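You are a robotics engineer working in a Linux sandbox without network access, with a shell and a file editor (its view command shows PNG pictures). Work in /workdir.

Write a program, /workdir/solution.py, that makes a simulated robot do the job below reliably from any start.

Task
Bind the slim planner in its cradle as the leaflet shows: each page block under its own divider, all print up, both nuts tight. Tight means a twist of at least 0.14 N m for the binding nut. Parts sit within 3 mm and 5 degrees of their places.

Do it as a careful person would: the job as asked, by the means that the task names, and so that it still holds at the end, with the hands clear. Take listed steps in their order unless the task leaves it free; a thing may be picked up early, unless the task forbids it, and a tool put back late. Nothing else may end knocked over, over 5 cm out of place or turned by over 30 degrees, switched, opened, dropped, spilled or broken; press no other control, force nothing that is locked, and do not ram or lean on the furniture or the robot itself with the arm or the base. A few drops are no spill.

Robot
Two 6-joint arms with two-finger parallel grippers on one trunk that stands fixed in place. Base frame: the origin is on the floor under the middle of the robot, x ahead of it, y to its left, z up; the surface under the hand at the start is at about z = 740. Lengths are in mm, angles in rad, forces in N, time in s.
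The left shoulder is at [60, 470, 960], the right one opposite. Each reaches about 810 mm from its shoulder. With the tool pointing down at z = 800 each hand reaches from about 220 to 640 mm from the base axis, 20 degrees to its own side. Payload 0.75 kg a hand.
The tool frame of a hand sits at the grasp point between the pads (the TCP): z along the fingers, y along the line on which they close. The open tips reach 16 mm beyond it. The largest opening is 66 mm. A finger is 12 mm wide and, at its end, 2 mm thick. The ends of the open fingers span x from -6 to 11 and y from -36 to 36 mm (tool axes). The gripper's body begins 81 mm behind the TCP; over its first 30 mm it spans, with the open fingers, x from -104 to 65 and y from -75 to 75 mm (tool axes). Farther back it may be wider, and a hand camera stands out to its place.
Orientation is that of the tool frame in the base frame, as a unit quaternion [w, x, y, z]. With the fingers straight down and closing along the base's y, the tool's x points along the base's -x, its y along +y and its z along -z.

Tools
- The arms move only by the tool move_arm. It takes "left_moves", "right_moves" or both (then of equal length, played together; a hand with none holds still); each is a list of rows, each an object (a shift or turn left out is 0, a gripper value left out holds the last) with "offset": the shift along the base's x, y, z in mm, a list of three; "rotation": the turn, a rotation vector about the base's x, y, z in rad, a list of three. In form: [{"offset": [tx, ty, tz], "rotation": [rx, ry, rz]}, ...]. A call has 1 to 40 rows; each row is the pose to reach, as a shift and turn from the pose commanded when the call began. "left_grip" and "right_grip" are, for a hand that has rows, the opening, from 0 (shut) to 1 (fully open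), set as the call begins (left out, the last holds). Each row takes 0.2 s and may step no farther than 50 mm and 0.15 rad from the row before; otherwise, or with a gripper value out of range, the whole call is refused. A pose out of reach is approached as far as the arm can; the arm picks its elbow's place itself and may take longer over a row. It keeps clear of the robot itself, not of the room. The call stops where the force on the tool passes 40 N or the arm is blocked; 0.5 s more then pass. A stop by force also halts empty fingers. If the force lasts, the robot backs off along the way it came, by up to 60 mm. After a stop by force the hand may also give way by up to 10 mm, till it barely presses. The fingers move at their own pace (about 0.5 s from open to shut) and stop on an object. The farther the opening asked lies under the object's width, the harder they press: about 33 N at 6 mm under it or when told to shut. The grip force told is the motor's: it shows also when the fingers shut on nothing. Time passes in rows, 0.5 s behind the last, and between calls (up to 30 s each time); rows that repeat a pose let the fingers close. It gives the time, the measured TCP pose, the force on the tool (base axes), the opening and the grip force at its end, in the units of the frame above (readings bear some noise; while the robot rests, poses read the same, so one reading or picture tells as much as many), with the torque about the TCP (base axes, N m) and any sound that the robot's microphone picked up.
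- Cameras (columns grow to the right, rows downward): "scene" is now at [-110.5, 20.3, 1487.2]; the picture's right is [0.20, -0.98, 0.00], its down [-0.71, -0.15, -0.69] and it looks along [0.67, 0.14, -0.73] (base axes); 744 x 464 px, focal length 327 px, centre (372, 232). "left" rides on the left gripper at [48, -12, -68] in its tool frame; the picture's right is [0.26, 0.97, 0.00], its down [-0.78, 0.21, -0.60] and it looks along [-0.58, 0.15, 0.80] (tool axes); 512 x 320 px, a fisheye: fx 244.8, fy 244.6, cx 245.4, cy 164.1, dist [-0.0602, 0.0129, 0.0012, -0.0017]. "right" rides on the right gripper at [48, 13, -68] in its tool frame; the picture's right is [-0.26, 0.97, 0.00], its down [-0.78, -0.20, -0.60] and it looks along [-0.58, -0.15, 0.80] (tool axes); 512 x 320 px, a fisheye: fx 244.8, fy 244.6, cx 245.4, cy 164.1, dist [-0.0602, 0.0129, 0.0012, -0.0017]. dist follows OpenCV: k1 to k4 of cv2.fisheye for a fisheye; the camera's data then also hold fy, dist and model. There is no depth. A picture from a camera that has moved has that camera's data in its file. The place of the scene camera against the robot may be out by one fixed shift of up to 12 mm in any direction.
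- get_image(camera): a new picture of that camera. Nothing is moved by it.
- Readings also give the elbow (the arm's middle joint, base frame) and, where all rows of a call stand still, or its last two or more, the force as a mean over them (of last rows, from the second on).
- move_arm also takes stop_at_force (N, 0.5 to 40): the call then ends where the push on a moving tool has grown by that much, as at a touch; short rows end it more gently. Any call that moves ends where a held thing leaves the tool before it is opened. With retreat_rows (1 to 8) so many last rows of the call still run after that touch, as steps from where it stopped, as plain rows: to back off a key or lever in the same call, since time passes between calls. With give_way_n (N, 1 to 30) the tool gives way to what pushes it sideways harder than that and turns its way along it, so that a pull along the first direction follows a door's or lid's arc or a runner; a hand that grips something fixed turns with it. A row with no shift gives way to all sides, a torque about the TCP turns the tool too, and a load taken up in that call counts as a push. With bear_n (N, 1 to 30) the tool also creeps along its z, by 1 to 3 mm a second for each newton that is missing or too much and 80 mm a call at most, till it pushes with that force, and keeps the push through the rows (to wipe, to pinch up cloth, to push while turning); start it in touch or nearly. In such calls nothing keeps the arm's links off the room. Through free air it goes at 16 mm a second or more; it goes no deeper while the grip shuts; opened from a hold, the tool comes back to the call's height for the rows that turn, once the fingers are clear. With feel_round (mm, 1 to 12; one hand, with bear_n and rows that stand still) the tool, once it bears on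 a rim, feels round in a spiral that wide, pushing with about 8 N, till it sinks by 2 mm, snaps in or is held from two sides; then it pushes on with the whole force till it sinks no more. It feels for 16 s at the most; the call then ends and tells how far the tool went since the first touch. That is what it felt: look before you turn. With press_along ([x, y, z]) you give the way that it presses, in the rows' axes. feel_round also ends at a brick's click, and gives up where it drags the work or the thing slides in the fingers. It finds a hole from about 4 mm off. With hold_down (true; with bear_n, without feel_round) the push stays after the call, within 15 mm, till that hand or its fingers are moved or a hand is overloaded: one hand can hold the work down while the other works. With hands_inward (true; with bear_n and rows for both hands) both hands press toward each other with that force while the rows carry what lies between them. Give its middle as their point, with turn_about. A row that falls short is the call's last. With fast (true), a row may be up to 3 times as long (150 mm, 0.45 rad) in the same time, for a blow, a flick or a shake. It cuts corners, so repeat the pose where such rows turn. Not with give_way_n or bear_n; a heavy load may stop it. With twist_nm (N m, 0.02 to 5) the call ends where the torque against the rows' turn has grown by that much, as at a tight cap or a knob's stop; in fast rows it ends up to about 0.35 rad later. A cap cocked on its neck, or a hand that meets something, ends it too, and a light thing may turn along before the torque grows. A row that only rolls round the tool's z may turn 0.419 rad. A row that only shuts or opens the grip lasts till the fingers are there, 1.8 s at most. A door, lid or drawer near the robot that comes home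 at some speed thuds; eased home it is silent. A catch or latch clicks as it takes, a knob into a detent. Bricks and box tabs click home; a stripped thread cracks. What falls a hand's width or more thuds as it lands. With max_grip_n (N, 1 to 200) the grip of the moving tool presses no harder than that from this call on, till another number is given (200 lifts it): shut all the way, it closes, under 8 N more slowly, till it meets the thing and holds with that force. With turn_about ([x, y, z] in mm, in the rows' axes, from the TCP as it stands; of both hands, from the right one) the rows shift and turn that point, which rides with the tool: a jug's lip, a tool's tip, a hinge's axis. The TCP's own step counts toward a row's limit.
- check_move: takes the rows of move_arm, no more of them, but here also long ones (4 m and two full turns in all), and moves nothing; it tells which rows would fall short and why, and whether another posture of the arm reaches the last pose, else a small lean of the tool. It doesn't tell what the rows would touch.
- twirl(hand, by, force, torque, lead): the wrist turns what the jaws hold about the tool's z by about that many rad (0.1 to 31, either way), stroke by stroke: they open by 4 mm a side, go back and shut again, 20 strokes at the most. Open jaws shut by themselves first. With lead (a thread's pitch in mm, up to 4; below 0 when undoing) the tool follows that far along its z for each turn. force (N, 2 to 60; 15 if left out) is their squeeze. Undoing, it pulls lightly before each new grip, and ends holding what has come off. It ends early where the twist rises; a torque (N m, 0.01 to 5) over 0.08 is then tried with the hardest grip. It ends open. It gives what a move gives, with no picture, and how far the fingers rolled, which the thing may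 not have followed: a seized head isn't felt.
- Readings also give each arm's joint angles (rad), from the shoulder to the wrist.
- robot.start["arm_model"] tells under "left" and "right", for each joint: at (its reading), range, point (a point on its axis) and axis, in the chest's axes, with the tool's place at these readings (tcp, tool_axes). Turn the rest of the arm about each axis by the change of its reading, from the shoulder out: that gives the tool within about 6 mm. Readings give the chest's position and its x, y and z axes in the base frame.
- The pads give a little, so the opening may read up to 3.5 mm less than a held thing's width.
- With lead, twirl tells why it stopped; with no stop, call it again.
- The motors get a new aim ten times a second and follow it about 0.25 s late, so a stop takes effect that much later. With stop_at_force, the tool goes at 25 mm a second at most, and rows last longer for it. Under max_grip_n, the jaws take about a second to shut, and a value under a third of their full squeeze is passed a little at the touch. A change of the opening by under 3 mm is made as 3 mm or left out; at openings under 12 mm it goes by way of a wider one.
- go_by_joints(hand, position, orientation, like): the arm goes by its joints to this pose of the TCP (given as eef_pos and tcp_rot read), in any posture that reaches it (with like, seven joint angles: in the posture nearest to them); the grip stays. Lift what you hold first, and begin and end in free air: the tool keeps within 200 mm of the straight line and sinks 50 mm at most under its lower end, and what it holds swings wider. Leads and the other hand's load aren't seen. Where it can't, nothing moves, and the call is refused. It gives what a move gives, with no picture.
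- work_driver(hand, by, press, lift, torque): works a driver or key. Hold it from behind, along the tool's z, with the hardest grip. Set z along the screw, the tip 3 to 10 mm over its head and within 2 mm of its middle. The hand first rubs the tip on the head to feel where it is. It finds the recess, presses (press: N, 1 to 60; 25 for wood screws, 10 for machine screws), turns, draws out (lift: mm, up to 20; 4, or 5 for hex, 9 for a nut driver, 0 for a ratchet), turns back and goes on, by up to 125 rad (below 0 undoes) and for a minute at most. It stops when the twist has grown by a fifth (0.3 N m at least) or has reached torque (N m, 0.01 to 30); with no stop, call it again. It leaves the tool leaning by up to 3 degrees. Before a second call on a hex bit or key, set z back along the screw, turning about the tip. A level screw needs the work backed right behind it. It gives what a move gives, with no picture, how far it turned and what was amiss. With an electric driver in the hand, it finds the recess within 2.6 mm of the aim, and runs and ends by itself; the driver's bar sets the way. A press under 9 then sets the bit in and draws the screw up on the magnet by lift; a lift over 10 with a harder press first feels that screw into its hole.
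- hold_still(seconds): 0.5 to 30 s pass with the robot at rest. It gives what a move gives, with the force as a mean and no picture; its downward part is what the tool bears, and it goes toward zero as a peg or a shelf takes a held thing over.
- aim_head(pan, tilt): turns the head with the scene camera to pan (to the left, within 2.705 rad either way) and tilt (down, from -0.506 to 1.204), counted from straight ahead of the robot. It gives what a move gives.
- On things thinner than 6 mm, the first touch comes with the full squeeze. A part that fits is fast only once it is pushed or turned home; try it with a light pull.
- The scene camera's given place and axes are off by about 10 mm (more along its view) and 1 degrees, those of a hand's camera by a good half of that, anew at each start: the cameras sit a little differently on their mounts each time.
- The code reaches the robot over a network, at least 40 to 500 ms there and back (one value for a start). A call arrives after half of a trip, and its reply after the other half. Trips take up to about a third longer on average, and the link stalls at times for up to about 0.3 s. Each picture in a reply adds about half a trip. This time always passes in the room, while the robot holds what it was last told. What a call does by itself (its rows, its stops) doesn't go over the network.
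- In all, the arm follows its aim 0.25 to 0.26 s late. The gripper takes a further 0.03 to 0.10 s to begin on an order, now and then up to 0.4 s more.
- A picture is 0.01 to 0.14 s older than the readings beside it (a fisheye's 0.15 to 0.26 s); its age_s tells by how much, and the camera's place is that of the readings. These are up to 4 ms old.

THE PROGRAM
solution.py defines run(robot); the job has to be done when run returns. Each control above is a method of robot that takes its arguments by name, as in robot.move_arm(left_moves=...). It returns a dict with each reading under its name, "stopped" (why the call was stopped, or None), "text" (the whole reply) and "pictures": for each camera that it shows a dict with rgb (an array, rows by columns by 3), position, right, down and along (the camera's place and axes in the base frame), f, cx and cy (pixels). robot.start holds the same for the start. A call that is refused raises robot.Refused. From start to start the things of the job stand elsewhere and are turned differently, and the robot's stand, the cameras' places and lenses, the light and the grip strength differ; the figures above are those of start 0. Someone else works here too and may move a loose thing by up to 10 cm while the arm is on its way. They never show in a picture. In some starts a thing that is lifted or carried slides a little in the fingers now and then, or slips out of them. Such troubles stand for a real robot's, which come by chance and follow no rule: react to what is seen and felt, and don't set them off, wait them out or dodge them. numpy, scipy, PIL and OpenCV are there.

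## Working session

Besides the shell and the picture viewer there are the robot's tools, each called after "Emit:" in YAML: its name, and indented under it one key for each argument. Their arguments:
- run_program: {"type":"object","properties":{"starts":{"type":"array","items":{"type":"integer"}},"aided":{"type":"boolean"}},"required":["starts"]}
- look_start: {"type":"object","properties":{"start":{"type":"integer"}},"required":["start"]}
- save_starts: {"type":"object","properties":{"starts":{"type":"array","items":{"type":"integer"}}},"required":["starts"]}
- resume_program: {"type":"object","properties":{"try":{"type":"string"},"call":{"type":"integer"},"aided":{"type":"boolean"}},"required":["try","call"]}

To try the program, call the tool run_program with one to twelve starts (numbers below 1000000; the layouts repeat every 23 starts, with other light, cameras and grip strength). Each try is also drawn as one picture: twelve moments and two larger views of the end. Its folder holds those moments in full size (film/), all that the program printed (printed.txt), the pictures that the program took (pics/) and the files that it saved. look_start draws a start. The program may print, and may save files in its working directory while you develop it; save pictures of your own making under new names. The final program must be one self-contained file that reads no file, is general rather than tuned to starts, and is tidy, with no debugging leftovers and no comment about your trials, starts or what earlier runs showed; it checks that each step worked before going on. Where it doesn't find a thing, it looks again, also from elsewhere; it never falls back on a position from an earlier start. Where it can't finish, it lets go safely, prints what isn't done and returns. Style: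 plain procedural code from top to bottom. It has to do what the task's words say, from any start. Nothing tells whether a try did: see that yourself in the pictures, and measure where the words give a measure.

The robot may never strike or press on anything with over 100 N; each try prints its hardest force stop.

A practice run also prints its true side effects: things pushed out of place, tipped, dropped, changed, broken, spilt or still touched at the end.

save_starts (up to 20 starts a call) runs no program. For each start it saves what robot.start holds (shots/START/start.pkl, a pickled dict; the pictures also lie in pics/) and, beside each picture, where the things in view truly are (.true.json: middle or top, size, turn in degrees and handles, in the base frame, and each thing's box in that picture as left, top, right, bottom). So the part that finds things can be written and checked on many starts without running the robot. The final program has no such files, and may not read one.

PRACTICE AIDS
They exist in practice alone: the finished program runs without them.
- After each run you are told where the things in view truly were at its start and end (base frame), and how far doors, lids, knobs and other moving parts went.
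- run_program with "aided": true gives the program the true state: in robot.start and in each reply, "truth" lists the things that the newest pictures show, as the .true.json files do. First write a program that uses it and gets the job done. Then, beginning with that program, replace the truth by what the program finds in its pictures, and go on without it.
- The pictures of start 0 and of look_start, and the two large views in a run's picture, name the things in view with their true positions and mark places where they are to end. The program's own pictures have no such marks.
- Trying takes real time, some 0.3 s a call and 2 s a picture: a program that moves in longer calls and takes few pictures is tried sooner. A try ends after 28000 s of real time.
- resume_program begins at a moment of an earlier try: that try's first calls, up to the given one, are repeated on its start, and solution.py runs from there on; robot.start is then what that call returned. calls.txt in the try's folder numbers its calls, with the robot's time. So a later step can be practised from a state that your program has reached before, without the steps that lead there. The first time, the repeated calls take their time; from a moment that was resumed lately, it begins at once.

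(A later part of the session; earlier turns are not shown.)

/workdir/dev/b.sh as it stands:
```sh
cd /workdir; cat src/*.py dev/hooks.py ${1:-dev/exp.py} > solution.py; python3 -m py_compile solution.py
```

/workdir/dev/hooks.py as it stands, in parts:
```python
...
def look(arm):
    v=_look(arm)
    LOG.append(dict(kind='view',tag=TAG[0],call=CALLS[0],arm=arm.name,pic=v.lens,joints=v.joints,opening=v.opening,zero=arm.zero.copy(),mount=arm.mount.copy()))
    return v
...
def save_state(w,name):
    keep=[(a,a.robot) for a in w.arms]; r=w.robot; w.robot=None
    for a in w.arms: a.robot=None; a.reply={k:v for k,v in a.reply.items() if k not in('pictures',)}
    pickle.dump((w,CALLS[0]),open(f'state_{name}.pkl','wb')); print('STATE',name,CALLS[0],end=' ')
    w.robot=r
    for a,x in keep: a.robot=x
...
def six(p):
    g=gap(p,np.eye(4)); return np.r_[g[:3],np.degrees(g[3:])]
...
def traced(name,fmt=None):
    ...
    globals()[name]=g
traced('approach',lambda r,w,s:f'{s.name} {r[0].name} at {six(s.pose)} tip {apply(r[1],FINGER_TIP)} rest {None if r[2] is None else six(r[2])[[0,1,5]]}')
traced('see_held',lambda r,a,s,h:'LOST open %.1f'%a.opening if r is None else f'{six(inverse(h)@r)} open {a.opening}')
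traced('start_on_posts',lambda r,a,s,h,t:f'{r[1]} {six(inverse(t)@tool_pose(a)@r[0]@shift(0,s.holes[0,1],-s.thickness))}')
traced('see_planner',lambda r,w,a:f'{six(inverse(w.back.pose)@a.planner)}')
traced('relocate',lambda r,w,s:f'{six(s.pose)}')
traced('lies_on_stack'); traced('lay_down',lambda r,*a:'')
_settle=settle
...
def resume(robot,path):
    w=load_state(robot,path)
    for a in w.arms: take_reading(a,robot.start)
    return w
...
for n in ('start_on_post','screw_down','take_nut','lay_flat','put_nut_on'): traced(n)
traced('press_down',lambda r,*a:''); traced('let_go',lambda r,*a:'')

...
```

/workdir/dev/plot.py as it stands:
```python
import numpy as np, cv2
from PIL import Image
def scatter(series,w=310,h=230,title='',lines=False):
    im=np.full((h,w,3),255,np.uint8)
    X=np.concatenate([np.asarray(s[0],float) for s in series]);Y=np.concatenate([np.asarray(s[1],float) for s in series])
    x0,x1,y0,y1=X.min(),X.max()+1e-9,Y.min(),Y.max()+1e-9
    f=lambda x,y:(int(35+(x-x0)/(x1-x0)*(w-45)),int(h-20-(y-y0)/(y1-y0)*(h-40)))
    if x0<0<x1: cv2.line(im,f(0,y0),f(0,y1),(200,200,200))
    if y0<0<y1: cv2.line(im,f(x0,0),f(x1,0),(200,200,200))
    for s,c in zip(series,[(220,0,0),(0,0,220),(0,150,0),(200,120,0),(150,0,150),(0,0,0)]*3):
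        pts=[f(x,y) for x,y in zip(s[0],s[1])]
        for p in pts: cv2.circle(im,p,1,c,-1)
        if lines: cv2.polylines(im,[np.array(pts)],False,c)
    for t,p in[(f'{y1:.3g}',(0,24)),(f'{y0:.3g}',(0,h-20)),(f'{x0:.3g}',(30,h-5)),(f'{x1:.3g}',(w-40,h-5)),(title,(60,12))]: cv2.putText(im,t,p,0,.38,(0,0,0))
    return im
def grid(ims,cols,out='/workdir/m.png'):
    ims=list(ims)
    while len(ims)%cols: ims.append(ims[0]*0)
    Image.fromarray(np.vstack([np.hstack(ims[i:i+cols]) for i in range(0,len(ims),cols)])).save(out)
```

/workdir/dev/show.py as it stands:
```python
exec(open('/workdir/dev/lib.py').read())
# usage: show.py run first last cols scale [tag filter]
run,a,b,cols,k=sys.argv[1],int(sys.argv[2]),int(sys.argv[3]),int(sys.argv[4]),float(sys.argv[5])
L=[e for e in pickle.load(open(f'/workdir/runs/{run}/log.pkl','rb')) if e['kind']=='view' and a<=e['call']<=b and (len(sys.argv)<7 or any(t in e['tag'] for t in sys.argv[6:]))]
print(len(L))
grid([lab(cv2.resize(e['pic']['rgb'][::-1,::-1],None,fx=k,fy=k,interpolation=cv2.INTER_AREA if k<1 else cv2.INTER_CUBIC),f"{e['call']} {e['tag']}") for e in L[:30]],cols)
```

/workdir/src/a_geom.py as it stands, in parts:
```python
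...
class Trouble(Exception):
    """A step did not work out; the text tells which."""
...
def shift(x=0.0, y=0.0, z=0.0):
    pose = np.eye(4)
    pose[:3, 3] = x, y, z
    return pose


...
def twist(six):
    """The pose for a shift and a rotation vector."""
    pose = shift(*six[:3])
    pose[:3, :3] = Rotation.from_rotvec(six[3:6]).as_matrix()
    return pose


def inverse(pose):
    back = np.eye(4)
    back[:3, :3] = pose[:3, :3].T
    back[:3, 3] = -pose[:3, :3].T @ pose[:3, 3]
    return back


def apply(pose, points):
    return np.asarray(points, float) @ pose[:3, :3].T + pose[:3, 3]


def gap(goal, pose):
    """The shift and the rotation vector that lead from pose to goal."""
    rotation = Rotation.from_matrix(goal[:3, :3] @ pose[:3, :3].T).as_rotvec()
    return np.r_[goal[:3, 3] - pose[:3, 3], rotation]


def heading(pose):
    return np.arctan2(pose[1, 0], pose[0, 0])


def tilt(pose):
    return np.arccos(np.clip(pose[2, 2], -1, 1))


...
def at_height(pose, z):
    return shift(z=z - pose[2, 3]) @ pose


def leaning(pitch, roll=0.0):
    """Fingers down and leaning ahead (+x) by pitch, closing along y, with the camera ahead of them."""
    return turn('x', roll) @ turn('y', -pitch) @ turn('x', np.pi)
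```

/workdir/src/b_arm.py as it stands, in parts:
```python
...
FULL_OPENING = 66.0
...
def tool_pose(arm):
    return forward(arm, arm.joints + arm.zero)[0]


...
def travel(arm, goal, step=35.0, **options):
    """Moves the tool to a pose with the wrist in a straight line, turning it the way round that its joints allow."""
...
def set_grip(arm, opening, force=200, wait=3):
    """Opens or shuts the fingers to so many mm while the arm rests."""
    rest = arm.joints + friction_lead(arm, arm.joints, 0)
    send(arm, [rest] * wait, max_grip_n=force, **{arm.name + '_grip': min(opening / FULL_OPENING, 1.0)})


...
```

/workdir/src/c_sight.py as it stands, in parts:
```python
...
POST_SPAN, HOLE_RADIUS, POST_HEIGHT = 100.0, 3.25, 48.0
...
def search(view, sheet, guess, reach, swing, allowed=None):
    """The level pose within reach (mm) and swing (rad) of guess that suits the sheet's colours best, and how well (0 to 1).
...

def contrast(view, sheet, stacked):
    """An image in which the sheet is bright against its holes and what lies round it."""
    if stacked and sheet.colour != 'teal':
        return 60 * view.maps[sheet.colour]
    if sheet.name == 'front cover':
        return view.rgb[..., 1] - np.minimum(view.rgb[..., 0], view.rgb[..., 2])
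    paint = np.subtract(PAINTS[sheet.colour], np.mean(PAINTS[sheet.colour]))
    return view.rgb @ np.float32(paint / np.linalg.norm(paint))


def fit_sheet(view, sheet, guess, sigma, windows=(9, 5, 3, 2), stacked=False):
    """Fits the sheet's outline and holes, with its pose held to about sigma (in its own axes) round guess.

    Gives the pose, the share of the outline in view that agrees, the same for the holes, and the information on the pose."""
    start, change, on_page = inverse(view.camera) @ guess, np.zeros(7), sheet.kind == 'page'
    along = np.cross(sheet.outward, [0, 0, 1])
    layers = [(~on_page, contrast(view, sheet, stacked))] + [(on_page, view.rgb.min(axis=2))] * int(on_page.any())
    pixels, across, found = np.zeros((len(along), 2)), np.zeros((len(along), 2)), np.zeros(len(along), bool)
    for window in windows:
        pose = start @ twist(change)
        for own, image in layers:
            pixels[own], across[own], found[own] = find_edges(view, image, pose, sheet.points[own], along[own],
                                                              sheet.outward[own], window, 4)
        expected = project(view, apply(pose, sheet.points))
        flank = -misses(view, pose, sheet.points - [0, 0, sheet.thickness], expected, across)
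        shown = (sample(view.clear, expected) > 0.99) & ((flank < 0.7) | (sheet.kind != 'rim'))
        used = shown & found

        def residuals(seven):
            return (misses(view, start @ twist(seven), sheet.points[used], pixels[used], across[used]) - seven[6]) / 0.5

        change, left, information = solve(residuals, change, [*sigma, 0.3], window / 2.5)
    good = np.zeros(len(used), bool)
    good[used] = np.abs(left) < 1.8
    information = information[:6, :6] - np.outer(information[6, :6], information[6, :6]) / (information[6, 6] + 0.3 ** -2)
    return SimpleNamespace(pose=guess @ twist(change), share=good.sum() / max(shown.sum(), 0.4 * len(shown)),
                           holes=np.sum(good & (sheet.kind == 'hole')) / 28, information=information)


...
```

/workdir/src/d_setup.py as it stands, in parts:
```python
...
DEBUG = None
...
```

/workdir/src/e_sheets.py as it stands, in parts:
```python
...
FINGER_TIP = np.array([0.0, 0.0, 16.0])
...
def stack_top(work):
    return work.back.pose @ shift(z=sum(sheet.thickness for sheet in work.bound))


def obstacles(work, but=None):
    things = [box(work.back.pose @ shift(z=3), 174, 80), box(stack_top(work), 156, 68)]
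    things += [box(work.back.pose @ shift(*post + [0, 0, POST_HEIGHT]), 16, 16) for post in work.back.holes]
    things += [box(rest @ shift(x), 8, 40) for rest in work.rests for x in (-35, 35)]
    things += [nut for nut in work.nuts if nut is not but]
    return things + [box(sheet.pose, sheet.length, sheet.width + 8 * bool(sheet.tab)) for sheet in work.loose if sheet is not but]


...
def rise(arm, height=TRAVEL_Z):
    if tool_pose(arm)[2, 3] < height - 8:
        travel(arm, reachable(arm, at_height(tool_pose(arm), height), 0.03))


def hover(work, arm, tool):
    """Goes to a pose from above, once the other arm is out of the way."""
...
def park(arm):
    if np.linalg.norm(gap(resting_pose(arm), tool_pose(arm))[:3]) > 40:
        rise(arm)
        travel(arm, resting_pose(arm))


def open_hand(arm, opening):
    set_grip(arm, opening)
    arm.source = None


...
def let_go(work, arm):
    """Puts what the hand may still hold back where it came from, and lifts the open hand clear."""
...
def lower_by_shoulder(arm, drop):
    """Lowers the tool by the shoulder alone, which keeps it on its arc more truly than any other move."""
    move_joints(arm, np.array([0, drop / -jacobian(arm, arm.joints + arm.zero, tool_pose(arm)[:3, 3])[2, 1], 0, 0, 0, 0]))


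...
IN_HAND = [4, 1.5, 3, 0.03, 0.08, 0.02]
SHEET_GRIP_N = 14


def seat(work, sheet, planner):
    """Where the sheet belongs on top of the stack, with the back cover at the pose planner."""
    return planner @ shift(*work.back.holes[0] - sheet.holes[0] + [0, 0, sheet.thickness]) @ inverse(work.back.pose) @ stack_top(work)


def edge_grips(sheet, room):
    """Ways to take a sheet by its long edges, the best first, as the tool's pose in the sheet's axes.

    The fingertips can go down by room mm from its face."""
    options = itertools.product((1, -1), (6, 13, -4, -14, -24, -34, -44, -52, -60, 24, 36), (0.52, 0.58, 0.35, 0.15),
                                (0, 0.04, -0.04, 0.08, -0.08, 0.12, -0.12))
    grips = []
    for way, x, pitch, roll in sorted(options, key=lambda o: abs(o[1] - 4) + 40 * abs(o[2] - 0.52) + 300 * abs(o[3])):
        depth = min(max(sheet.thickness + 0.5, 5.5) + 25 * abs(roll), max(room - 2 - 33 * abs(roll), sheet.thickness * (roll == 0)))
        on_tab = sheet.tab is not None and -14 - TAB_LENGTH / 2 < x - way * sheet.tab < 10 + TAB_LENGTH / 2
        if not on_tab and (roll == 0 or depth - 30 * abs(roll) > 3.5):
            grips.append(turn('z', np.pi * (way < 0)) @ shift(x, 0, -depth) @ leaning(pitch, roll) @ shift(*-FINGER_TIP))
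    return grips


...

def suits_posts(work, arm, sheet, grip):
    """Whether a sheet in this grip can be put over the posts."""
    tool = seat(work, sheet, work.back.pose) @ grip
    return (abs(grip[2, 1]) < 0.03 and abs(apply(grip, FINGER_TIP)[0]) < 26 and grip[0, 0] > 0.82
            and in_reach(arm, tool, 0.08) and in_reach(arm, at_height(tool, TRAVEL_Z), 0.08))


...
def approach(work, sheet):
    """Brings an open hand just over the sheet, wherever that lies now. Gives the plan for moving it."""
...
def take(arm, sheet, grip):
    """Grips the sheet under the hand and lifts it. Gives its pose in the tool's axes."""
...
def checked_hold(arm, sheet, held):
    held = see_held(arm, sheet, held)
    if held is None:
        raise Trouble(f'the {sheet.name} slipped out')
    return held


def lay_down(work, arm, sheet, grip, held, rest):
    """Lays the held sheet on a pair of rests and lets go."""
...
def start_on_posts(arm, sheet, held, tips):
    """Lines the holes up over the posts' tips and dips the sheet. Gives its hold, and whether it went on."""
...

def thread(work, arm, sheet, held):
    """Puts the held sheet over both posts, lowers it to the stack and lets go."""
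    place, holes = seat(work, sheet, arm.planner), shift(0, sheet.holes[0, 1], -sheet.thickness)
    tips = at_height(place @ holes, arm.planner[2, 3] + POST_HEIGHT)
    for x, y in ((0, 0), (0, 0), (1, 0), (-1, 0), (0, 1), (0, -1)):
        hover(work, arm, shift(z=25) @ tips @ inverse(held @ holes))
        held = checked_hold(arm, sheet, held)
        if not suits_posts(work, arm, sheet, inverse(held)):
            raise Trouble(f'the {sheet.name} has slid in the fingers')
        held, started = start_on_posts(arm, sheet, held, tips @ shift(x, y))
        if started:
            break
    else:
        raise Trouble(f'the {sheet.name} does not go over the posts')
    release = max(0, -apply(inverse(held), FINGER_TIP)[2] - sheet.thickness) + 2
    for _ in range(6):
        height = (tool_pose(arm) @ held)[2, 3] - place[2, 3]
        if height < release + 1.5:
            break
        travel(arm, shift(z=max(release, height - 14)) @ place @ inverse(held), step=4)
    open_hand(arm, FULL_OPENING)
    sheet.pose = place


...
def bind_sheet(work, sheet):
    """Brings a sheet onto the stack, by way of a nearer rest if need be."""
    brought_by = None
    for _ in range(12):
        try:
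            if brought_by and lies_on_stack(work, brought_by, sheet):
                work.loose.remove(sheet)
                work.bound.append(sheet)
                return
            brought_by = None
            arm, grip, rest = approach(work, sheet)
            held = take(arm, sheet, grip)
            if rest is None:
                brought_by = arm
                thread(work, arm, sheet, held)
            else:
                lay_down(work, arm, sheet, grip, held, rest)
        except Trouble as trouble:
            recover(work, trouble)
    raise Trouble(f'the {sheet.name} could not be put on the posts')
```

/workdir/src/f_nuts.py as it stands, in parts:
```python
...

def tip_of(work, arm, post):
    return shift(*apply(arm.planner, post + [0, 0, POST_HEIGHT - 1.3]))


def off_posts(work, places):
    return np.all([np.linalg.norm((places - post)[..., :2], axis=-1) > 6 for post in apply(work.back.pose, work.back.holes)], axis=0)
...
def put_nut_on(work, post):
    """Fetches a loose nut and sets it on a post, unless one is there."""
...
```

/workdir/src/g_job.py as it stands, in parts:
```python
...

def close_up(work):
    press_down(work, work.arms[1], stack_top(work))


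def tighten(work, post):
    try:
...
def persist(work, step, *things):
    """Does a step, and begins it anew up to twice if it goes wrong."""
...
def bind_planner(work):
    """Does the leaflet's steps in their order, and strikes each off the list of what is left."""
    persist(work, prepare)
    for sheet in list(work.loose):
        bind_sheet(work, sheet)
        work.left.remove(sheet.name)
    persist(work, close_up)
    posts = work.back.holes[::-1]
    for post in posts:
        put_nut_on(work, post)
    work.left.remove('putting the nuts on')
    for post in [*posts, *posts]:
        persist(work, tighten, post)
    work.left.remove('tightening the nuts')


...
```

View /workdir/m1.png

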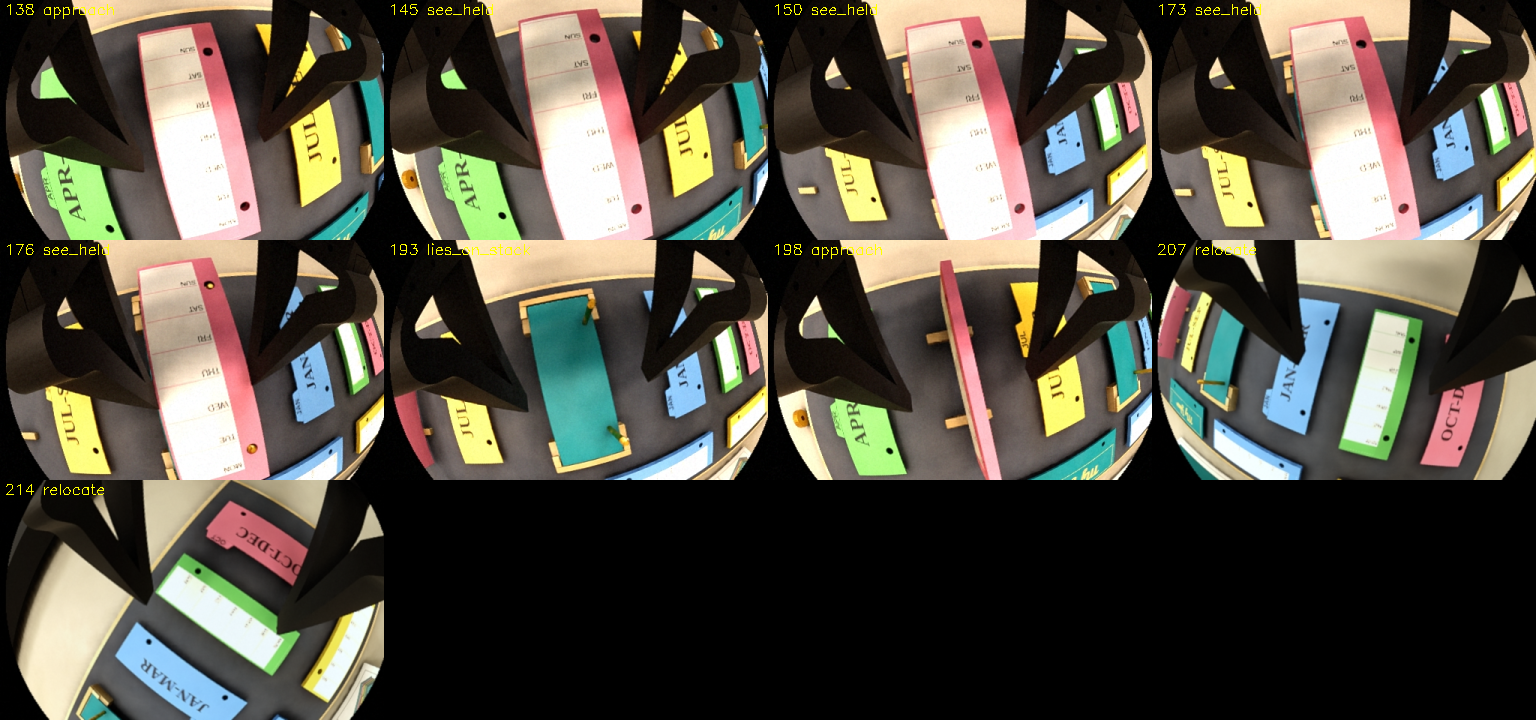

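View /workdir/m.png

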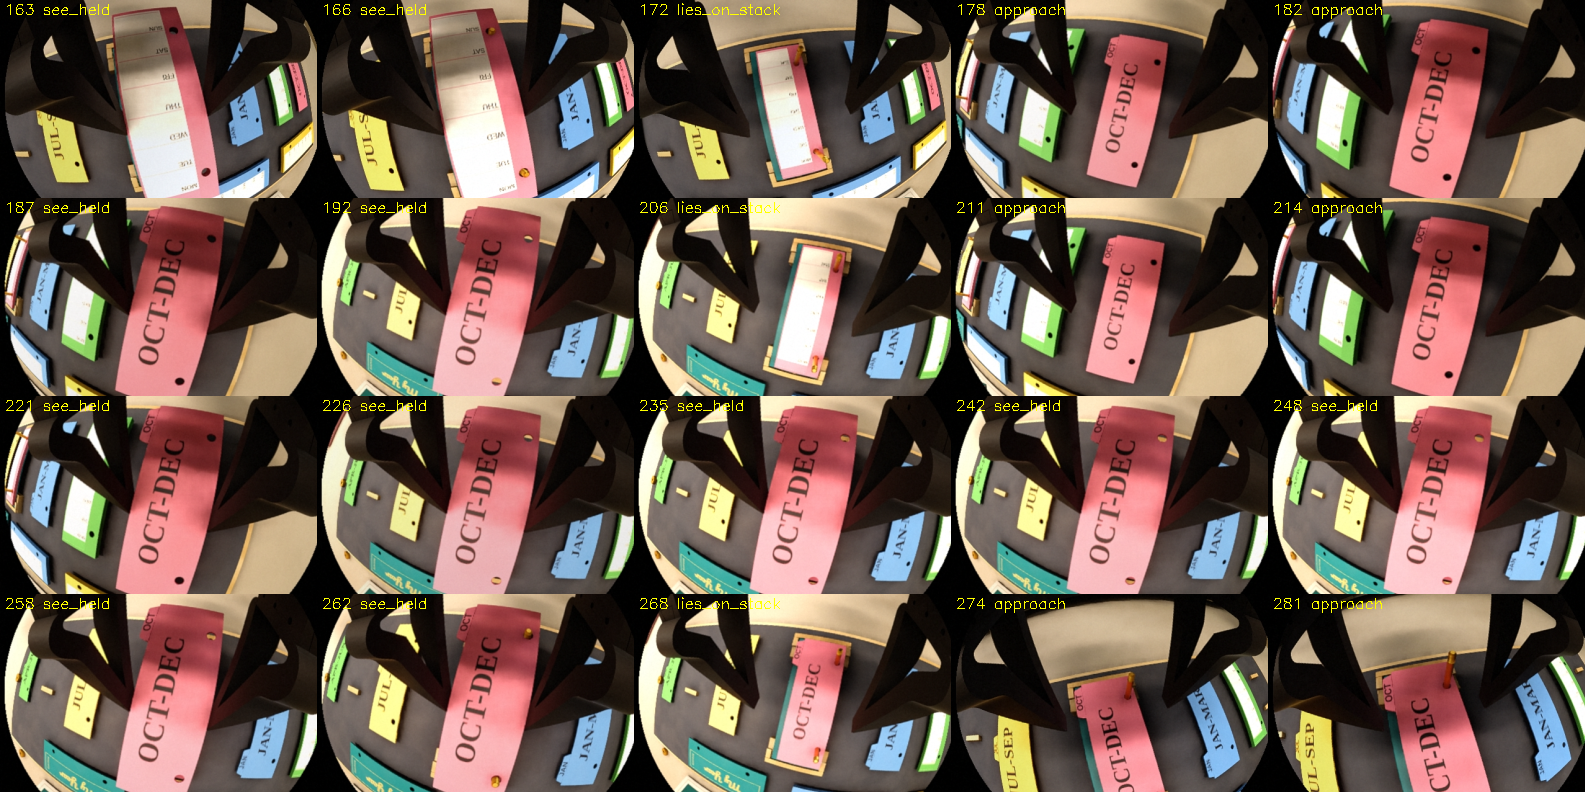

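```bash
cd /workdir && python3 - <<'E'
s=open('src/e_sheets.py').read()
old=s[s.index("def thread("):]
new='''def lower_on_posts(arm, sheet, held, place):
    """Lowers a sheet that is on the posts until the fingertips are near the stack or it catches, and lets go."""
    arm.source, start = None, held
    for _ in range(7):
        height = (tool_pose(arm) @ held)[2, 3] - place[2, 3]
        release = max(0, -apply(inverse(held), FINGER_TIP)[2] - sheet.thickness) + 2
        if height < release + 2:
            break
        travel(arm, shift(z=max(release, height - 11)) @ place @ inverse(start), step=4)
        held = see_held(arm, sheet, held) if height > release + 11 else held
        if held is None or tilt(inverse(start) @ held) > 0.09:
            break
    open_hand(arm, FULL_OPENING)


def thread(work, arm, sheet, held):
    """Puts the held sheet over both posts and lowers it."""
    place, holes = seat(work, sheet, arm.planner), shift(0, sheet.holes[0, 1], -sheet.thickness)
    tips = at_height(place @ holes, tip_of(arm, work.back.holes[0])[2, 3])
    for x, y in ((0, 0), (0, 0), (1, 0), (-1, 0), (0, 1), (0, -1)):
        hover(work, arm, shift(z=25) @ tips @ inverse(held @ holes))
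        held = checked_hold(arm, sheet, held)
        if not suits_posts(work, arm, sheet, inverse(held), 0.08):
            raise Trouble(f'the {sheet.name} has slid in the fingers')
        held, started = start_on_posts(arm, sheet, held, tips @ shift(x, y))
        if started:
            sheet.pose = place
            return lower_on_posts(arm, sheet, held, place)
    raise Trouble(f'the {sheet.name} does not go over the posts')


def shows_on_stack(work, arm, sheet):
    """Whether the sheet, rather than the one before it, is seen in its place on the posts."""
    place, before = seat(work, sheet, arm.planner), ([work.back] + work.bound)[-1]
    if arm.opening < FULL_OPENING - 2:
        open_hand(arm, FULL_OPENING)
    hover(work, arm, at_height(place, arm.planner[2, 3] + POST_HEIGHT + 22) @ shift(6) @ leaning(0.52) @ shift(*-FINGER_TIP))
    view = look(arm)
    pose, score = max((search(view, sheet, shift(z=z) @ place, 12, 0.13) for z in (0, 8, 16, 26)), key=lambda found: found[1])
    off = gap(pose, place)
    if DEBUG: print('   on stack', sheet.name, off[[0, 1, 2, 5]], round(score, 2), round(search(view, before, stack_top(work), 8, 0)[1], 2), end=' ')
    return score > max(0.3, search(view, before, stack_top(work), 8, 0)[1]) and np.hypot(*off[:2]) < 7 and abs(off[5]) < 0.1


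def press_down(work, arm, place):
    """Presses the top sheet down with the shut fingers between the posts. Tells whether it then lies as low as place."""
    tool = place @ shift(0, 15) @ leaning(0.35) @ shift(0, 0, -FINGER_TIP[2])
    hover(work, arm, at_height(tool, tip_of(arm, work.back.holes[0])[2, 3] + 36))
    set_grip(arm, 0)
    travel(arm, shift(z=-3) @ tool, step=5)
    for _ in range(3):
        before = tool_pose(arm)[2, 3]
        lower_by_shoulder(arm, 4)
        height = tool_pose(arm)[2, 3] - tool[2, 3]
        if before - tool_pose(arm)[2, 3] < 1.5 and height < 2.5:
            break
    if DEBUG: print('   touch', round(height, 1))
    rise(arm)
    return height < 2.5


def bind_sheet(work, sheet):
    """Brings a sheet onto the stack, by way of a nearer rest if need be."""
    brought_by = None
    for _ in range(TRIES):
        try:
            if brought_by and shows_on_stack(work, brought_by, sheet):
                if press_down(work, brought_by, seat(work, sheet, brought_by.planner)):
                    work.loose.remove(sheet)
                    work.bound.append(sheet)
                    return
                raise Trouble(f'the {sheet.name} hangs on the posts')
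            brought_by = None
            arm, grip, rest = approach(work, sheet)
            held = take(arm, sheet, grip)
            if rest is None:
                brought_by = arm
                thread(work, arm, sheet, held)
            else:
                lay_down(work, arm, sheet, grip, held, rest)
        except Trouble as trouble:
            recover(work, trouble)
    raise Trouble(f'the {sheet.name} could not be put on the posts')
'''
s=s.replace(old,new)
s=s.replace('''def suits_posts(work, arm, sheet, grip):
    """Whether a sheet in this grip can be put over the posts."""''','''def suits_posts(work, arm, sheet, grip, most_roll=0.03):
    """Whether a sheet in this grip can be put over the posts."""''').replace("abs(grip[2, 1]) < 0.03 and abs(apply","abs(grip[2, 1]) < most_roll and abs(apply")
s=s.replace("depth = min(max(sheet.thickness + 0.5, 5.5) + 25 * abs(roll), max(room - 2 - 33 * abs(roll), sheet.thickness * (roll == 0)))",
            "depth = min(max(sheet.thickness + 2.5, 5.5) + 25 * abs(roll), max(room - 2 - 33 * abs(roll), sheet.thickness * (roll == 0)))")
s=s.replace('''def obstacles(''','''def tip_of(arm, post):
    """Where this arm finds the tip of a post; seen from above, things seem a little higher than they are."""
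    return shift(*apply(arm.planner, post + [0, 0, POST_HEIGHT - 1.3]))


def obstacles(''')
s=s.replace("SHEET_GRIP_N = 14\n","SHEET_GRIP_N = 14\nTRIES = 12\n")
open('src/e_sheets.py','w').write(s)
s=open('src/f_nuts.py').read()
s=s.replace('''def tip_of(work, arm, post):
    return shift(*apply(arm.planner, post + [0, 0, POST_HEIGHT - 1.3]))


''','').replace("tip_of(work, arm,","tip_of(arm,").replace("for _ in range(12):","for _ in range(TRIES):")
open('src/f_nuts.py','w').write(s)
s=open('src/g_job.py').read()
s=s.replace('''def close_up(work):
    press_down(work, work.arms[1], stack_top(work))


''','').replace("    persist(work, close_up)\n","")
open('src/g_job.py','w').write(s)
s=open('src/c_sight.py').read()
old=s[s.index("def contrast("):s.index("    if sheet.name == 'front cover':")]
s=s.replace(old,'''def contrast(view, sheet):
    """An image in which the sheet is bright against its holes and what lies round it."""
''').replace(", stacked=False):","):").replace("contrast(view, sheet, stacked)","contrast(view, sheet)")
open('src/c_sight.py','w').write(s)
s=open('dev/hooks.py').read()
s=s.replace("traced('lies_on_stack'); ","traced('shows_on_stack'); traced('lower_on_posts'); ").replace("traced('press_down',lambda r,*a:''); traced('let_go',lambda r,*a:'')","traced('press_down'); traced('let_go')")
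s=s.replace("traced('see_held',lambda r,a,s,h:'LOST open %.1f'%a.opening if r is None else f'{six(inverse(h)@r)} open {a.opening}')",
"""_see_held=see_held
def see_held(a,s,h):
    old=TAG[0]; TAG[0]=old+' see_held'; r=_see_held(a,s,h); TAG[0]=old
    if r is None: print(f'  [{CALLS[0]}] {old} LOST open {a.opening}')
    elif np.abs(six(inverse(h)@r)).max()>2: print(f'  [{CALLS[0]}] {old} slid {six(inverse(h)@r).round(1)} open {a.opening}')
    return r""")
s=s.replace("traced('approach',lambda r,w,s:f'{s.name} {r[0].name} at {six(s.pose)} tip {apply(r[1],FINGER_TIP)} rest {None if r[2] is None else six(r[2])[[0,1,5]]}')","traced('approach',lambda r,w,s:f'{r[0].name} tip {apply(r[1],FINGER_TIP)[[0,2]]} rest {None if r[2] is None else six(r[2])[[0,1,5]].round()}')")
s=s.replace("sheet.thickness))}')","sheet.thickness)).round(1)}')").replace("-s.thickness))}')","-s.thickness)).round(1)}')")
s=s.replace("print('STATE',name,CALLS[0],end=' ')","print('STATE',name,end=' ')")
s+='''
class Abort(Exception): pass
_recover=recover; FAILS=[0]; MAXFAIL=[5]
def recover(w,t):
    FAILS[0]+=1; print(f'[{CALLS[0]}]',end=' ')
    if FAILS[0]>MAXFAIL[0]: raise Abort(str(t))
    _recover(w,t)
def go_on(w):
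    for sheet in list(w.loose): bind_sheet(w,sheet)
    posts=w.back.holes[::-1]
    for post in posts: put_nut_on(w,post)
    for post in [*posts,*posts]: persist(w,tighten,post)
    for a in w.arms: let_go(w,a); park(a)
'''
open('dev/hooks.py','w').write(s)
E
cat > dev/exp.py <<'E'
def main(robot):
    global DEBUG; DEBUG=cal_debug
    w=resume(robot,'/workdir/runs/034_start6/state_130.pkl'); MAXFAIL[0]=3
    go_on(w)
E
sh dev/b.sh
```

```text
(no output)
```

Emit:
resume_program:
  try: "034_start6"
  call: 130
  aided: true

```text
start 6: the program ran to its end; ended at 1096 s after 680 calls; force stops 0; side effects: none; picture: runs/035_start6/film.png
truly, at the start (base frame, mm): page block middle [480.0, -207.0, 760.0], turned -90.0 degrees; tab divider middle [480.0, 299.0, 758.0], turned -90.0 degrees; page block middle [622.0, 270.0, 760.0], turned 0.0 degrees; tab divider middle [480.0, -121.0, 758.0], turned -90.0 degrees; page block middle [480.0, 213.0, 760.0], turned -90.0 degrees; tab divider middle [480.0, -301.0, 758.0], turned -90.0 degrees; page block middle [622.0, 80.0, 760.0], turned 0.0 degrees; tab divider middle [480.0, 119.0, 758.0], turned -90.0 degrees; planner front cover middle [625.0, -110.0, 758.0], turned 0.0 degrees; binding nut middle [653.0, -390.0, 749.0], turned 95.0 degrees; binding nut middle [494.0, -394.0, 749.0], turned 5.0 degrees; planner back cover middle [485.0, 0.0, 788.0], turned -90.0 degrees; binding board middle [525.0, 0.0, 753.0], turned -90.0 degrees; planner leaflet middle [802.0, 68.0, 873.0], turned -86.0 degrees
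truly, at the end (base frame, mm): page block middle [485.0, 4.0, 769.0], turned -90.0 degrees; tab divider middle [486.0, 0.0, 774.0], turned -90.0 degrees; page block middle [485.0, 4.0, 778.0], turned -90.0 degrees; tab divider middle [486.0, 0.0, 782.0], turned -90.0 degrees; planner front cover middle [485.0, 1.0, 803.0], turned -90.0 degrees; binding nut middle [535.0, 21.0, 814.0], turned 97.0 degrees; binding nut middle [494.0, -394.0, 749.0], turned 5.0 degrees; caddy middle [335.0, -730.0, 757.0], turned -90.0 degrees; planner back cover middle [485.0, 0.0, 788.0], turned -90.0 degrees; binding board middle [525.0, 0.0, 753.0], turned -90.0 degrees; burnisher middle [185.0, -690.0, 752.0], turned -86.0 degrees
.56  751.58   24.3    24.52  -87.05]
[619] Trying again: no grip reaches a nut.
   on post [-0.1 -1.4  3.3] 0.38 -1.02
  [638] find_nut [ 648.25 -391.77  750.61   25.26   23.12  -92.57]
  [649] approach_nut right [ 648.03 -391.96  751.28] tilt 28 pitch 0 heading 85 j [-0.07  1.14  0.78  0.61  1.23  1.42]
   on post [-0.2 -1.5  2.2] 0.43 -0.99
  [682] find_nut [ 563.6  -251.83  758.89   -0.     -0.   -115.08]
  [690] approach_nut right [ 563.26 -251.8   756.87] tilt 0 pitch 0.58 heading -25 j [ 0.58  0.78  1.51 -0.77  0.68 -1.51]
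   dip (0, 0) [-0.66 -0.65  2.52] 0.99 [ 1.87  0.35 13.36] 0
   on post [ 0.3 -0.1  3.2] 0.98 0.78
STATE 714 nut -50.0
   on post [-0.  -1.5  2.2] 0.33 -0.88
  [742] find_nut [ 489.74 -394.81  749.33  -71.26   66.01   73.29]
[742] Trying again: no grip reaches a nut.
   on post [-0.4 -0.7 -3.9] 0.31 -0.85
  [776] find_nut [ 489.6  -394.99  750.47  -71.48   65.39   74.01]
[776] Trying again: no grip reaches a nut.
   on post [-0.6 -1.8  2.8] 0.36 -0.89
  [810] find_nut [ 489.58 -394.49  749.8   -71.65   65.05   74.41]
[810] Traceback (most recent call last):
  File "solution.py", line 1463, in put_nut_on
    arm, nut, pitch, tool = approach_nut(work)
                            ~~~~~~~~~~~~^^^^^^
  File "solution.py", line 1655, in g
    try: r=f(*a,**k)
           ~^^^^^^^^
  File "solution.py", line 1337, in approach_nut
    arm, pitch, grip = plan_nut(work, nut)
                       ~~~~~~~~^^^^^^^^^^^
  File "solution.py", line 1322, in plan_nut
    raise Trouble('no grip reaches a nut')
<run_path>.Trouble: no grip reaches a nut

During handling of the above exception, another exception occurred:

Traceback (most recent call last):
  File "solution.py", line 1648, in run
    try: main(robot)
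         ~~~~^^^^^^^
  File "solution.py", line 1713, in main
    go_on(w)
    ~~~~~^^^
  File "solution.py", line 1707, in go_on
    for post in posts: put_nut_on(w,post)
                       ~~~~~~~~~~^^^^^^^^
  File "solution.py", line 1693, in g
    save_state(w,f'{CALLS[0]}'); print(label(w,*a)); return f(w,*a)
                                                            ~^^^^^^
  File "solution.py", line 1655, in g
    try: r=f(*a,**k)
           ~^^^^^^^^
  File "solution.py", line 1469, in put_nut_on
    recover(work, trouble)
    ~~~~~~~^^^^^^^^^^^^^^^
  File "solution.py", line 1702, in recover
    if FAILS[0]>MAXFAIL[0]: raise Abort(str(t))
                            ^^^^^^^^^^^^^^^^^^^
<run_path>.Abort: no grip reaches a nut
```

```bash
cd /workdir && head -62 runs/035_start6/printed.txt | cut -c1-150; ls -la --time-style=full-iso runs/035_start6/ | awk '{print $7,$9}' | cut -c1-8,19- | tr '\n' ' '; awk '{print $4}' runs/035_start6/calls.txt | sort | uniq -c
```

```text
STATE 130 pink block
  [140] approach right tip [ 6.  -9.5] rest None
  [153]  slid [ 0.1  0.1 -3.7 -0.7 -3.1 -0.6] open 50.4
  [160] start_on_posts True [-1.2 -1.3 -5.2 -0.8  0.5 -0.3]
   on stack pink block [ 0.  0.  0. -0.] 0.87 0.08    touch -0.8
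STATE 176 pink divider
  [186] approach left tip [ 6.  -5.5] rest None
  [210] start_on_posts True [-0.4  1.4 -6.7 -0.1  0.5 -0.2]
   on stack pink divider [ 0.  0.  0. -0.] 0.87 0.11    touch -0.3
STATE 225 yellow block
  [235] approach left tip [-6.  -9.5] rest [477. 303.  -0.]
  [252] lay_down 
  [262] approach left tip [ 6.  -9.5] rest None
  [277] start_on_posts slid [-0.   0.1 -3.6  0.1 -2.7 -0.1] open 50.2
  [294] start_on_posts True [-0.8  0.9 -7.6  1.   0.1 -0.1]
   on stack yellow block [ 0.  2.  0. -0.] 0.84 0.02    touch -0.7
STATE 309 yellow divider
  [318] approach right tip [13.  -5.5] rest None
  [342] start_on_posts True [-0.7 -1.2 -5.5 -1.6  1.6 -0.3]
   on stack yellow divider [ 0.  0.  0. -0.] 0.89 0.14    touch -0.4
STATE 355 green block
  [365] approach left tip [ 6.  -9.5] rest None
  [383] start_on_posts True [-0.8  0.2 -7.7  0.2  0.3 -0.4]
   on stack green block [ 0.  0.  0. -0.] 0.87 0.01    touch -0.8
STATE 396 green divider
  [406] approach right tip [-14.   -5.5] rest None
  [424] start_on_posts True [-0.4 -1.1 -6.8 -1.2  1.  -0.2]
   on stack green divider [ 0.  0.  0. -0.] 0.88 0.14    touch -1.2
STATE 434 blue block
  [445] approach left tip [ 34.   -10.09] rest [476. 213. 180.]
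  [457] lay_down slid [ 0.2  0.  -2.1 -1.  -2.7  0. ] open 50.4
  [461] lay_down 
  [470] approach left tip [ 6.  -9.5] rest None
  [492] start_on_posts True [-1.   1.9 -7.6  1.7  0.4 -0. ]
   on stack blue block [ 0.  0.  0. -0.] 0.91 -0.0    touch -1.0
STATE 502 blue divider
  [511] approach left tip [ 6.  -5.5] rest None
  [530] start_on_posts slid [ 0.9 -0.3  0.2  2.6 -0.   0. ] open 50.2
  [530] start_on_posts True [-0.8  0.7 -5.8  1.8  0.8 -0.3]
   on stack blue divider [ 0.  0.  0. -0.] 0.85 0.11    touch -1.1
STATE 539 front cover
  [551] approach right tip [-24.    -6.49] rest [ 475. -117.   -0.]
  [564] lay_down slid [ 0.6 -0.4 -1.2  0.7  2.2 -0.3] open 59.0
  [568] lay_down 
  [578] approach right tip [ 6.  -5.5] rest None
  [596] start_on_posts True [-0.7 -1.  -8.3 -1.7  1.4 -0.1]
   on stack front cover [ 0.  0.  0. -0.] 0.75 -0.0    touch -1.4
STATE 605 nut 50.0
   on post [-0.  -1.5  2.9] 0.4 -0.99
  [619] find_nut [ 648.13 -391.56  751.58   24.3    24.52  -87.05]
[619] Trying again: no grip reaches a nut.
   on post [-0.1 -1.4  3.3] 0.38 -1.02
  [638] find_nut [ 648.25 -391.77  750.61   25.26   23.12  -92.57]
  [649] approach_nut right [ 648.03 -391.96  751.28] tilt 28 pitch 0 heading 85 j [-0.07  1.14  0.78  0.61  1.23  1.42]
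   on post [-0.2 -1.5  2.2] 0.43 -0.99
  [682] find_nut [ 563.6  -251.83  758.89   -0.     -0.   -115.08]
  [690] approach_nut right [ 563.26 -251.8   756.87] tilt 0 pitch 0.58 heading -25 j [ 0.58  0.78  1.51 -0.77  0.68 -1.51]
   dip (0, 0) [-0.66 -0.65  2.52] 0.99 [ 1.87  0.35 13.36] 0
   on post [ 0.3 -0.1  3.2] 0.98 0.78
STATE 714 nut -50.0
   on post [-0.  -1.5  2.2] 0.33 -0.88
  [742] find_nut [ 489.74 -394.81  749.33  -71.26   66.01   73.29]
  13:01:44 . 12:32:33 .. 00:00:00 calls.txt 13:01:43 film 00:00:00 film.png 13:00:51 log.pkl 13:00:51 moves.pkl 13:00:51 pics 13:00:51 printed.txt 12:32:33 solution.py 12:35:41 state_130.pkl 12:37:08 state_176.pkl 12:38:47 state_225.pkl 12:41:52 state_309.pkl 12:43:39 state_355.pkl 12:45:18 state_396.pkl 12:46:47 state_434.pkl 12:49:39 state_502.pkl 12:51:01 state_539.pkl 12:53:45 state_605.pkl 12:57:23 state_714.pkl       7 aim_head
    157 get_image
      8 go_by_joints
    150 hold_still
    488 move_arm
```

```bash
cd /workdir && for d in 034_start6 034_start1 033_start0 032_start0 013_start0 ; do echo $d; ls -la --time-style=full-iso runs/$d/ | awk '{print $7,$9}' | cut -c1-8,19- | sort | tr '\n' ' '; echo; awk '{print $4}' runs/$d/calls.txt | sort | uniq -c | tr '\n' ' '; echo; done; ls runs | tr '\n' ' '; nproc; uptime; ps aux --sort=-%cpu | head -5 | cut -c1-200
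```

```text
034_start6
  00:00:00 calls.txt 00:00:00 film.png 12:03:19 solution.py 12:06:10 state_130.pkl 12:26:17 pics 12:26:41 log.pkl 12:26:41 moves.pkl 12:26:41 printed.txt 12:27:41 . 12:27:41 film 12:32:33 .. 
     34 aim_head     156 get_image      29 go_by_joints     122 hold_still     560 move_arm 
034_start1
  00:00:00 calls.txt 00:00:00 film.png 12:03:18 solution.py 12:06:12 state_130.pkl 12:07:02 state_172.pkl 12:09:58 pics 12:10:28 log.pkl 12:10:28 moves.pkl 12:10:28 printed.txt 12:10:43 . 12:10:43 film 12:32:33 .. 
      1 aim_head      67 get_image      29 go_by_joints      66 hold_still     205 move_arm 
033_start0
  00:00:00 calls.txt 00:00:00 film.png 11:01:49 solution.py 11:58:39 pics 11:58:48 printed.txt 11:58:55 log.pkl 11:59:51 . 11:59:51 film 12:32:33 .. 
      6 aim_head     179 get_image       6 go_by_joints      52 hold_still     841 move_arm 
032_start0
  00:00:00 calls.txt 00:00:00 film.png 10:56:42 solution.py 11:00:48 log.pkl 11:00:48 pics 11:00:48 printed.txt 11:00:48 state_on.pkl 11:01:15 . 11:01:15 film 12:32:33 .. 
      6 aim_head     162 get_image       6 go_by_joints      35 hold_still     461 move_arm 
013_start0
  00:00:00 calls.txt 00:00:00 film.png 07:04:00 solution.py 07:06:12 state_ready.pkl 07:06:52 state_s0.pkl 07:07:41 state_s1.pkl 07:08:47 state_s2.pkl 07:09:25 state_s3.pkl 07:10:04 state_s4.pkl 07:10:52 state_s5.pkl 07:12:11 state_s6.pkl 07:12:35 state_s7.pkl 07:14:41 pics 07:14:48 log.pkl 07:14:48 printed.txt 07:15:05 film 07:15:06 . 12:32:33 .. 
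      4 aim_head     124 get_image       2 go_by_joints     335 move_arm 
002_start1 003_start0 004_start0 005_start0 006_start1 007_start0 007_start1 009_start0 009_start1 009_start2 009_start3 009_start6 010_start0 011_start0 012_start0 013_start0 014_start1 014_start13 014_start2 014_start3 014_start6 015_start0 016_start0 017_start0 018_start0 019_start0 020_start0 021_start0 022_start0 023_start0 024_start0 025_start0 026_start0 027_start0 028_start0 029_start0 030_start0 031_start0 032_start0 033_start0 034_start1 034_start6 035_start6 2
 13:02:19 up  7:19,  0 users,  load average: 0.05, 0.01, 0.00
USER       PID %CPU %MEM    VSZ   RSS TTY      STAT START   TIME COMMAND
root         1  0.2  0.3  65336 13164 ?        S<Ll 05:42   1:07 /process_api --firecracker-init --addr 0.0.0.0:2024 --max-ws-buffer-size 32768 --block-local-connections --log-vsock-port 5002 --contro
root      2122  0.2  0.0      0     0 ?        I    06:41   0:53 [kdamond.0]
root      4633  0.0  0.0      0     0 ?        I    10:56   0:00 [kworker/1:0-events]
```

```bash
cd /workdir && for d in runs/014_* runs/009_*; do echo -n "$d "; ls -la --time-style=full-iso $d/ | awk '{print $7,$9}' | cut -c1-8,19- | sort | grep -E "solution|printed|film$|state" | tr '\n' ' '; wc -l < $d/calls.txt; done; free -m | head -2; python3 - <<'E'
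import re
t=[float(l.split()[1]) for l in open('/workdir/runs/033_start0/calls.txt')]
k=[l.split()[3] for l in open('/workdir/runs/033_start0/calls.txt')]
print([(k[i][:4],round(t[i]-t[i-1],1)) for i in range(700,730)])
t=[float(l.split()[1]) for l in open('/workdir/runs/035_start6/calls.txt')]
k=[l.split()[3] for l in open('/workdir/runs/035_start6/calls.txt')]
print([(k[i][:4],round(t[i]-t[i-1],1)) for i in range(355,396)], t[130],t[605],t[714])
E
```

```text
runs/014_start1 07:18:26 solution.py 07:20:19 state_ready.pkl 07:20:50 printed.txt 07:21:26 film 128
runs/014_start13 07:18:45 solution.py 07:20:34 state_ready.pkl 07:21:06 printed.txt 07:21:42 film 127
runs/014_start2 07:18:26 solution.py 07:20:20 state_ready.pkl 07:20:52 printed.txt 07:21:27 film 127
runs/014_start3 07:18:25 solution.py 07:20:22 state_ready.pkl 07:20:54 printed.txt 07:21:29 film 127
runs/014_start6 07:18:26 solution.py 07:20:16 printed.txt 07:20:23 film 80
runs/009_start0 06:17:40 solution.py 06:17:41 printed.txt 06:20:51 film 136
runs/009_start1 06:17:40 solution.py 06:17:41 printed.txt 06:20:34 film 136
runs/009_start2 06:18:02 printed.txt 06:18:02 solution.py 06:20:49 film 136
runs/009_start3 06:17:40 printed.txt 06:17:40 solution.py 06:20:36 film 136
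runs/009_start6 06:17:41 solution.py 06:17:42 printed.txt 06:20:40 film 136
               total        used        free      shared  buff/cache   available
Mem:            3984         338        3625          13         244        3645
[('move', 4.3), ('hold', 1.2), ('get_', 0.4), ('move', 1.5), ('move', 1.2), ('move', 1.2), ('move', 1.8), ('move', 2.8), ('move', 2.8), ('move', 1.4), ('move', 4.1), ('move', 1.2), ('move', 1.9), ('move', 2.8), ('move', 2.8), ('move', 1.4), ('move', 4.2), ('move', 1.2), ('move', 1.2), ('move', 1.9), ('move', 2.8), ('move', 2.8), ('move', 1.4), ('move', 4.2), ('hold', 1.3), ('get_', 0.3), ('move', 1.4), ('move', 1.2), ('move', 1.3), ('move', 1.1)]
[('move', 1.6), ('move', 3.8), ('move', 2.4), ('move', 1.4), ('hold', 1.1), ('get_', 0.1), ('move', 1.4), ('move', 1.0), ('hold', 1.1), ('get_', 0.1), ('move', 1.5), ('move', 1.0), ('move', 1.8), ('move', 1.3), ('hold', 1.1), ('get_', 0.0), ('move', 1.8), ('move', 2.4), ('move', 1.2), ('hold', 1.1), ('get_', 0.1), ('move', 1.3), ('move', 1.0), ('hold', 1.1), ('get_', 0.1), ('move', 1.3), ('hold', 1.1), ('get_', 0.1), ('move', 1.7), ('hold', 1.1), ('get_', 0.1), ('move', 1.3), ('move', 1.2), ('move', 1.5), ('hold', 1.1), ('get_', 0.1), ('move', 1.6), ('move', 1.2), ('move', 2.8), ('move', 1.0), ('move', 1.4)] 180.9 778.4 926.3
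```

```bash
cd /workdir && ls shots | tr '\n' ' '; python3 - <<'E'
exec(open('/workdir/dev/lib.py').read())
import json
print(twist(np.r_[0,0,0,np.radians([-71.5,65.4,74])])[:3,:3], twist(np.r_[0,0,0,np.radians([25,24,-90])])[:3,2])
for s in range(20):
    f=glob.glob(f'shots/{s}/pics/*scene.true.json')
    if not f: continue
    t=json.load(open(f[0])); t=t['things'] if isinstance(t,dict) else t
    print(s,[(n['centre'],n['yaw'],n['tilt']) for n in t if 'nut' in n['name']])
w,_=pickle.load(open('runs/035_start6/state_714.pkl','rb')); print(w.board.pose[:3,3],w.board.length,w.board.width,np.degrees(heading(w.board.pose)), w.back.pose[:3,3])
E
python3 dev/show.py 035_start6 615 745 4 0.75 find_nut approach_nut take_nut
```

```text
0 1 10 11 12 13 14 15 16 17 18 19 2 23 24 25 26 27 28 29 3 30 31 32 33 34 35 36 37 38 39 4 40 41 42 5 6 7 8 9 [[-0.   -1.   -0.09]
 [ 0.03 -0.09  1.  ]
 [-1.   -0.    0.03]] [-0.02 -0.52  0.86]
0 [([674.0, -305.0, 754.0], 144.0, 0), ([579.0, -237.0, 754.0], -172.0, 0)]
1 [([690.0, -309.0, 745.0], 85.0, 0), ([519.0, -358.0, 754.0], 116.0, 0)]
2 [([648.0, -253.0, 754.0], 8.0, 0)]
3 [([628.0, -333.0, 754.0], 126.0, 0)]
4 [([685.0, -305.0, 745.0], -14.0, 0), ([645.0, -360.0, 754.0], 16.0, 0)]
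5 [([668.0, -295.0, 754.0], -22.0, 0), ([593.0, -393.0, 745.0], 144.0, 0)]
6 [([653.0, -390.0, 749.0], 95.0, 29), ([494.0, -394.0, 749.0], 5.0, 90)]
7 [([594.0, -236.0, 754.0], -164.0, 0), ([584.0, -325.0, 754.0], 124.0, 0)]
8 [([579.0, -235.0, 754.0], -85.0, 0), ([503.0, -372.0, 754.0], -102.0, 0)]
9 [([645.0, -298.0, 754.0], 48.0, 0), ([528.0, -362.0, 754.0], -156.0, 0)]
10 [([587.0, -226.0, 754.0], -59.0, 0), ([514.0, -360.0, 754.0], 106.0, 0)]
11 [([466.0, -395.0, 745.0], -78.0, 0), ([588.0, -394.0, 745.0], 9.0, 0)]
12 [([599.0, -395.0, 745.0], 58.0, 0), ([502.0, -374.0, 754.0], -118.0, 0)]
13 [([686.0, -229.0, 749.0], 90.0, 90), ([474.0, -364.0, 754.0], -173.0, 0)]
14 [([624.0, -370.0, 754.0], 63.0, 0), ([578.0, -393.0, 745.0], -103.0, 0)]
15 [([641.0, -285.0, 754.0], 50.0, 0), ([481.0, -392.0, 749.0], 1.0, 90)]
16 [([517.0, -365.0, 754.0], -26.0, 0), ([590.0, -321.0, 754.0], 114.0, 0)]
17 [([603.0, -240.0, 754.0], -130.0, 0), ([581.0, -368.0, 754.0], 169.0, 0)]
18 [([665.0, -245.0, 754.0], 103.0, 0), ([501.0, -374.0, 754.0], -111.0, 0)]
19 [([659.0, -318.0, 754.0], 86.0, 0), ([562.0, -392.0, 749.0], 4.0, 90)]
[522.8   -1.93 749.84] 764.8387451171875 294.8776550292969 88.81064605712892 [480.33  -0.6  768.09]
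12
```

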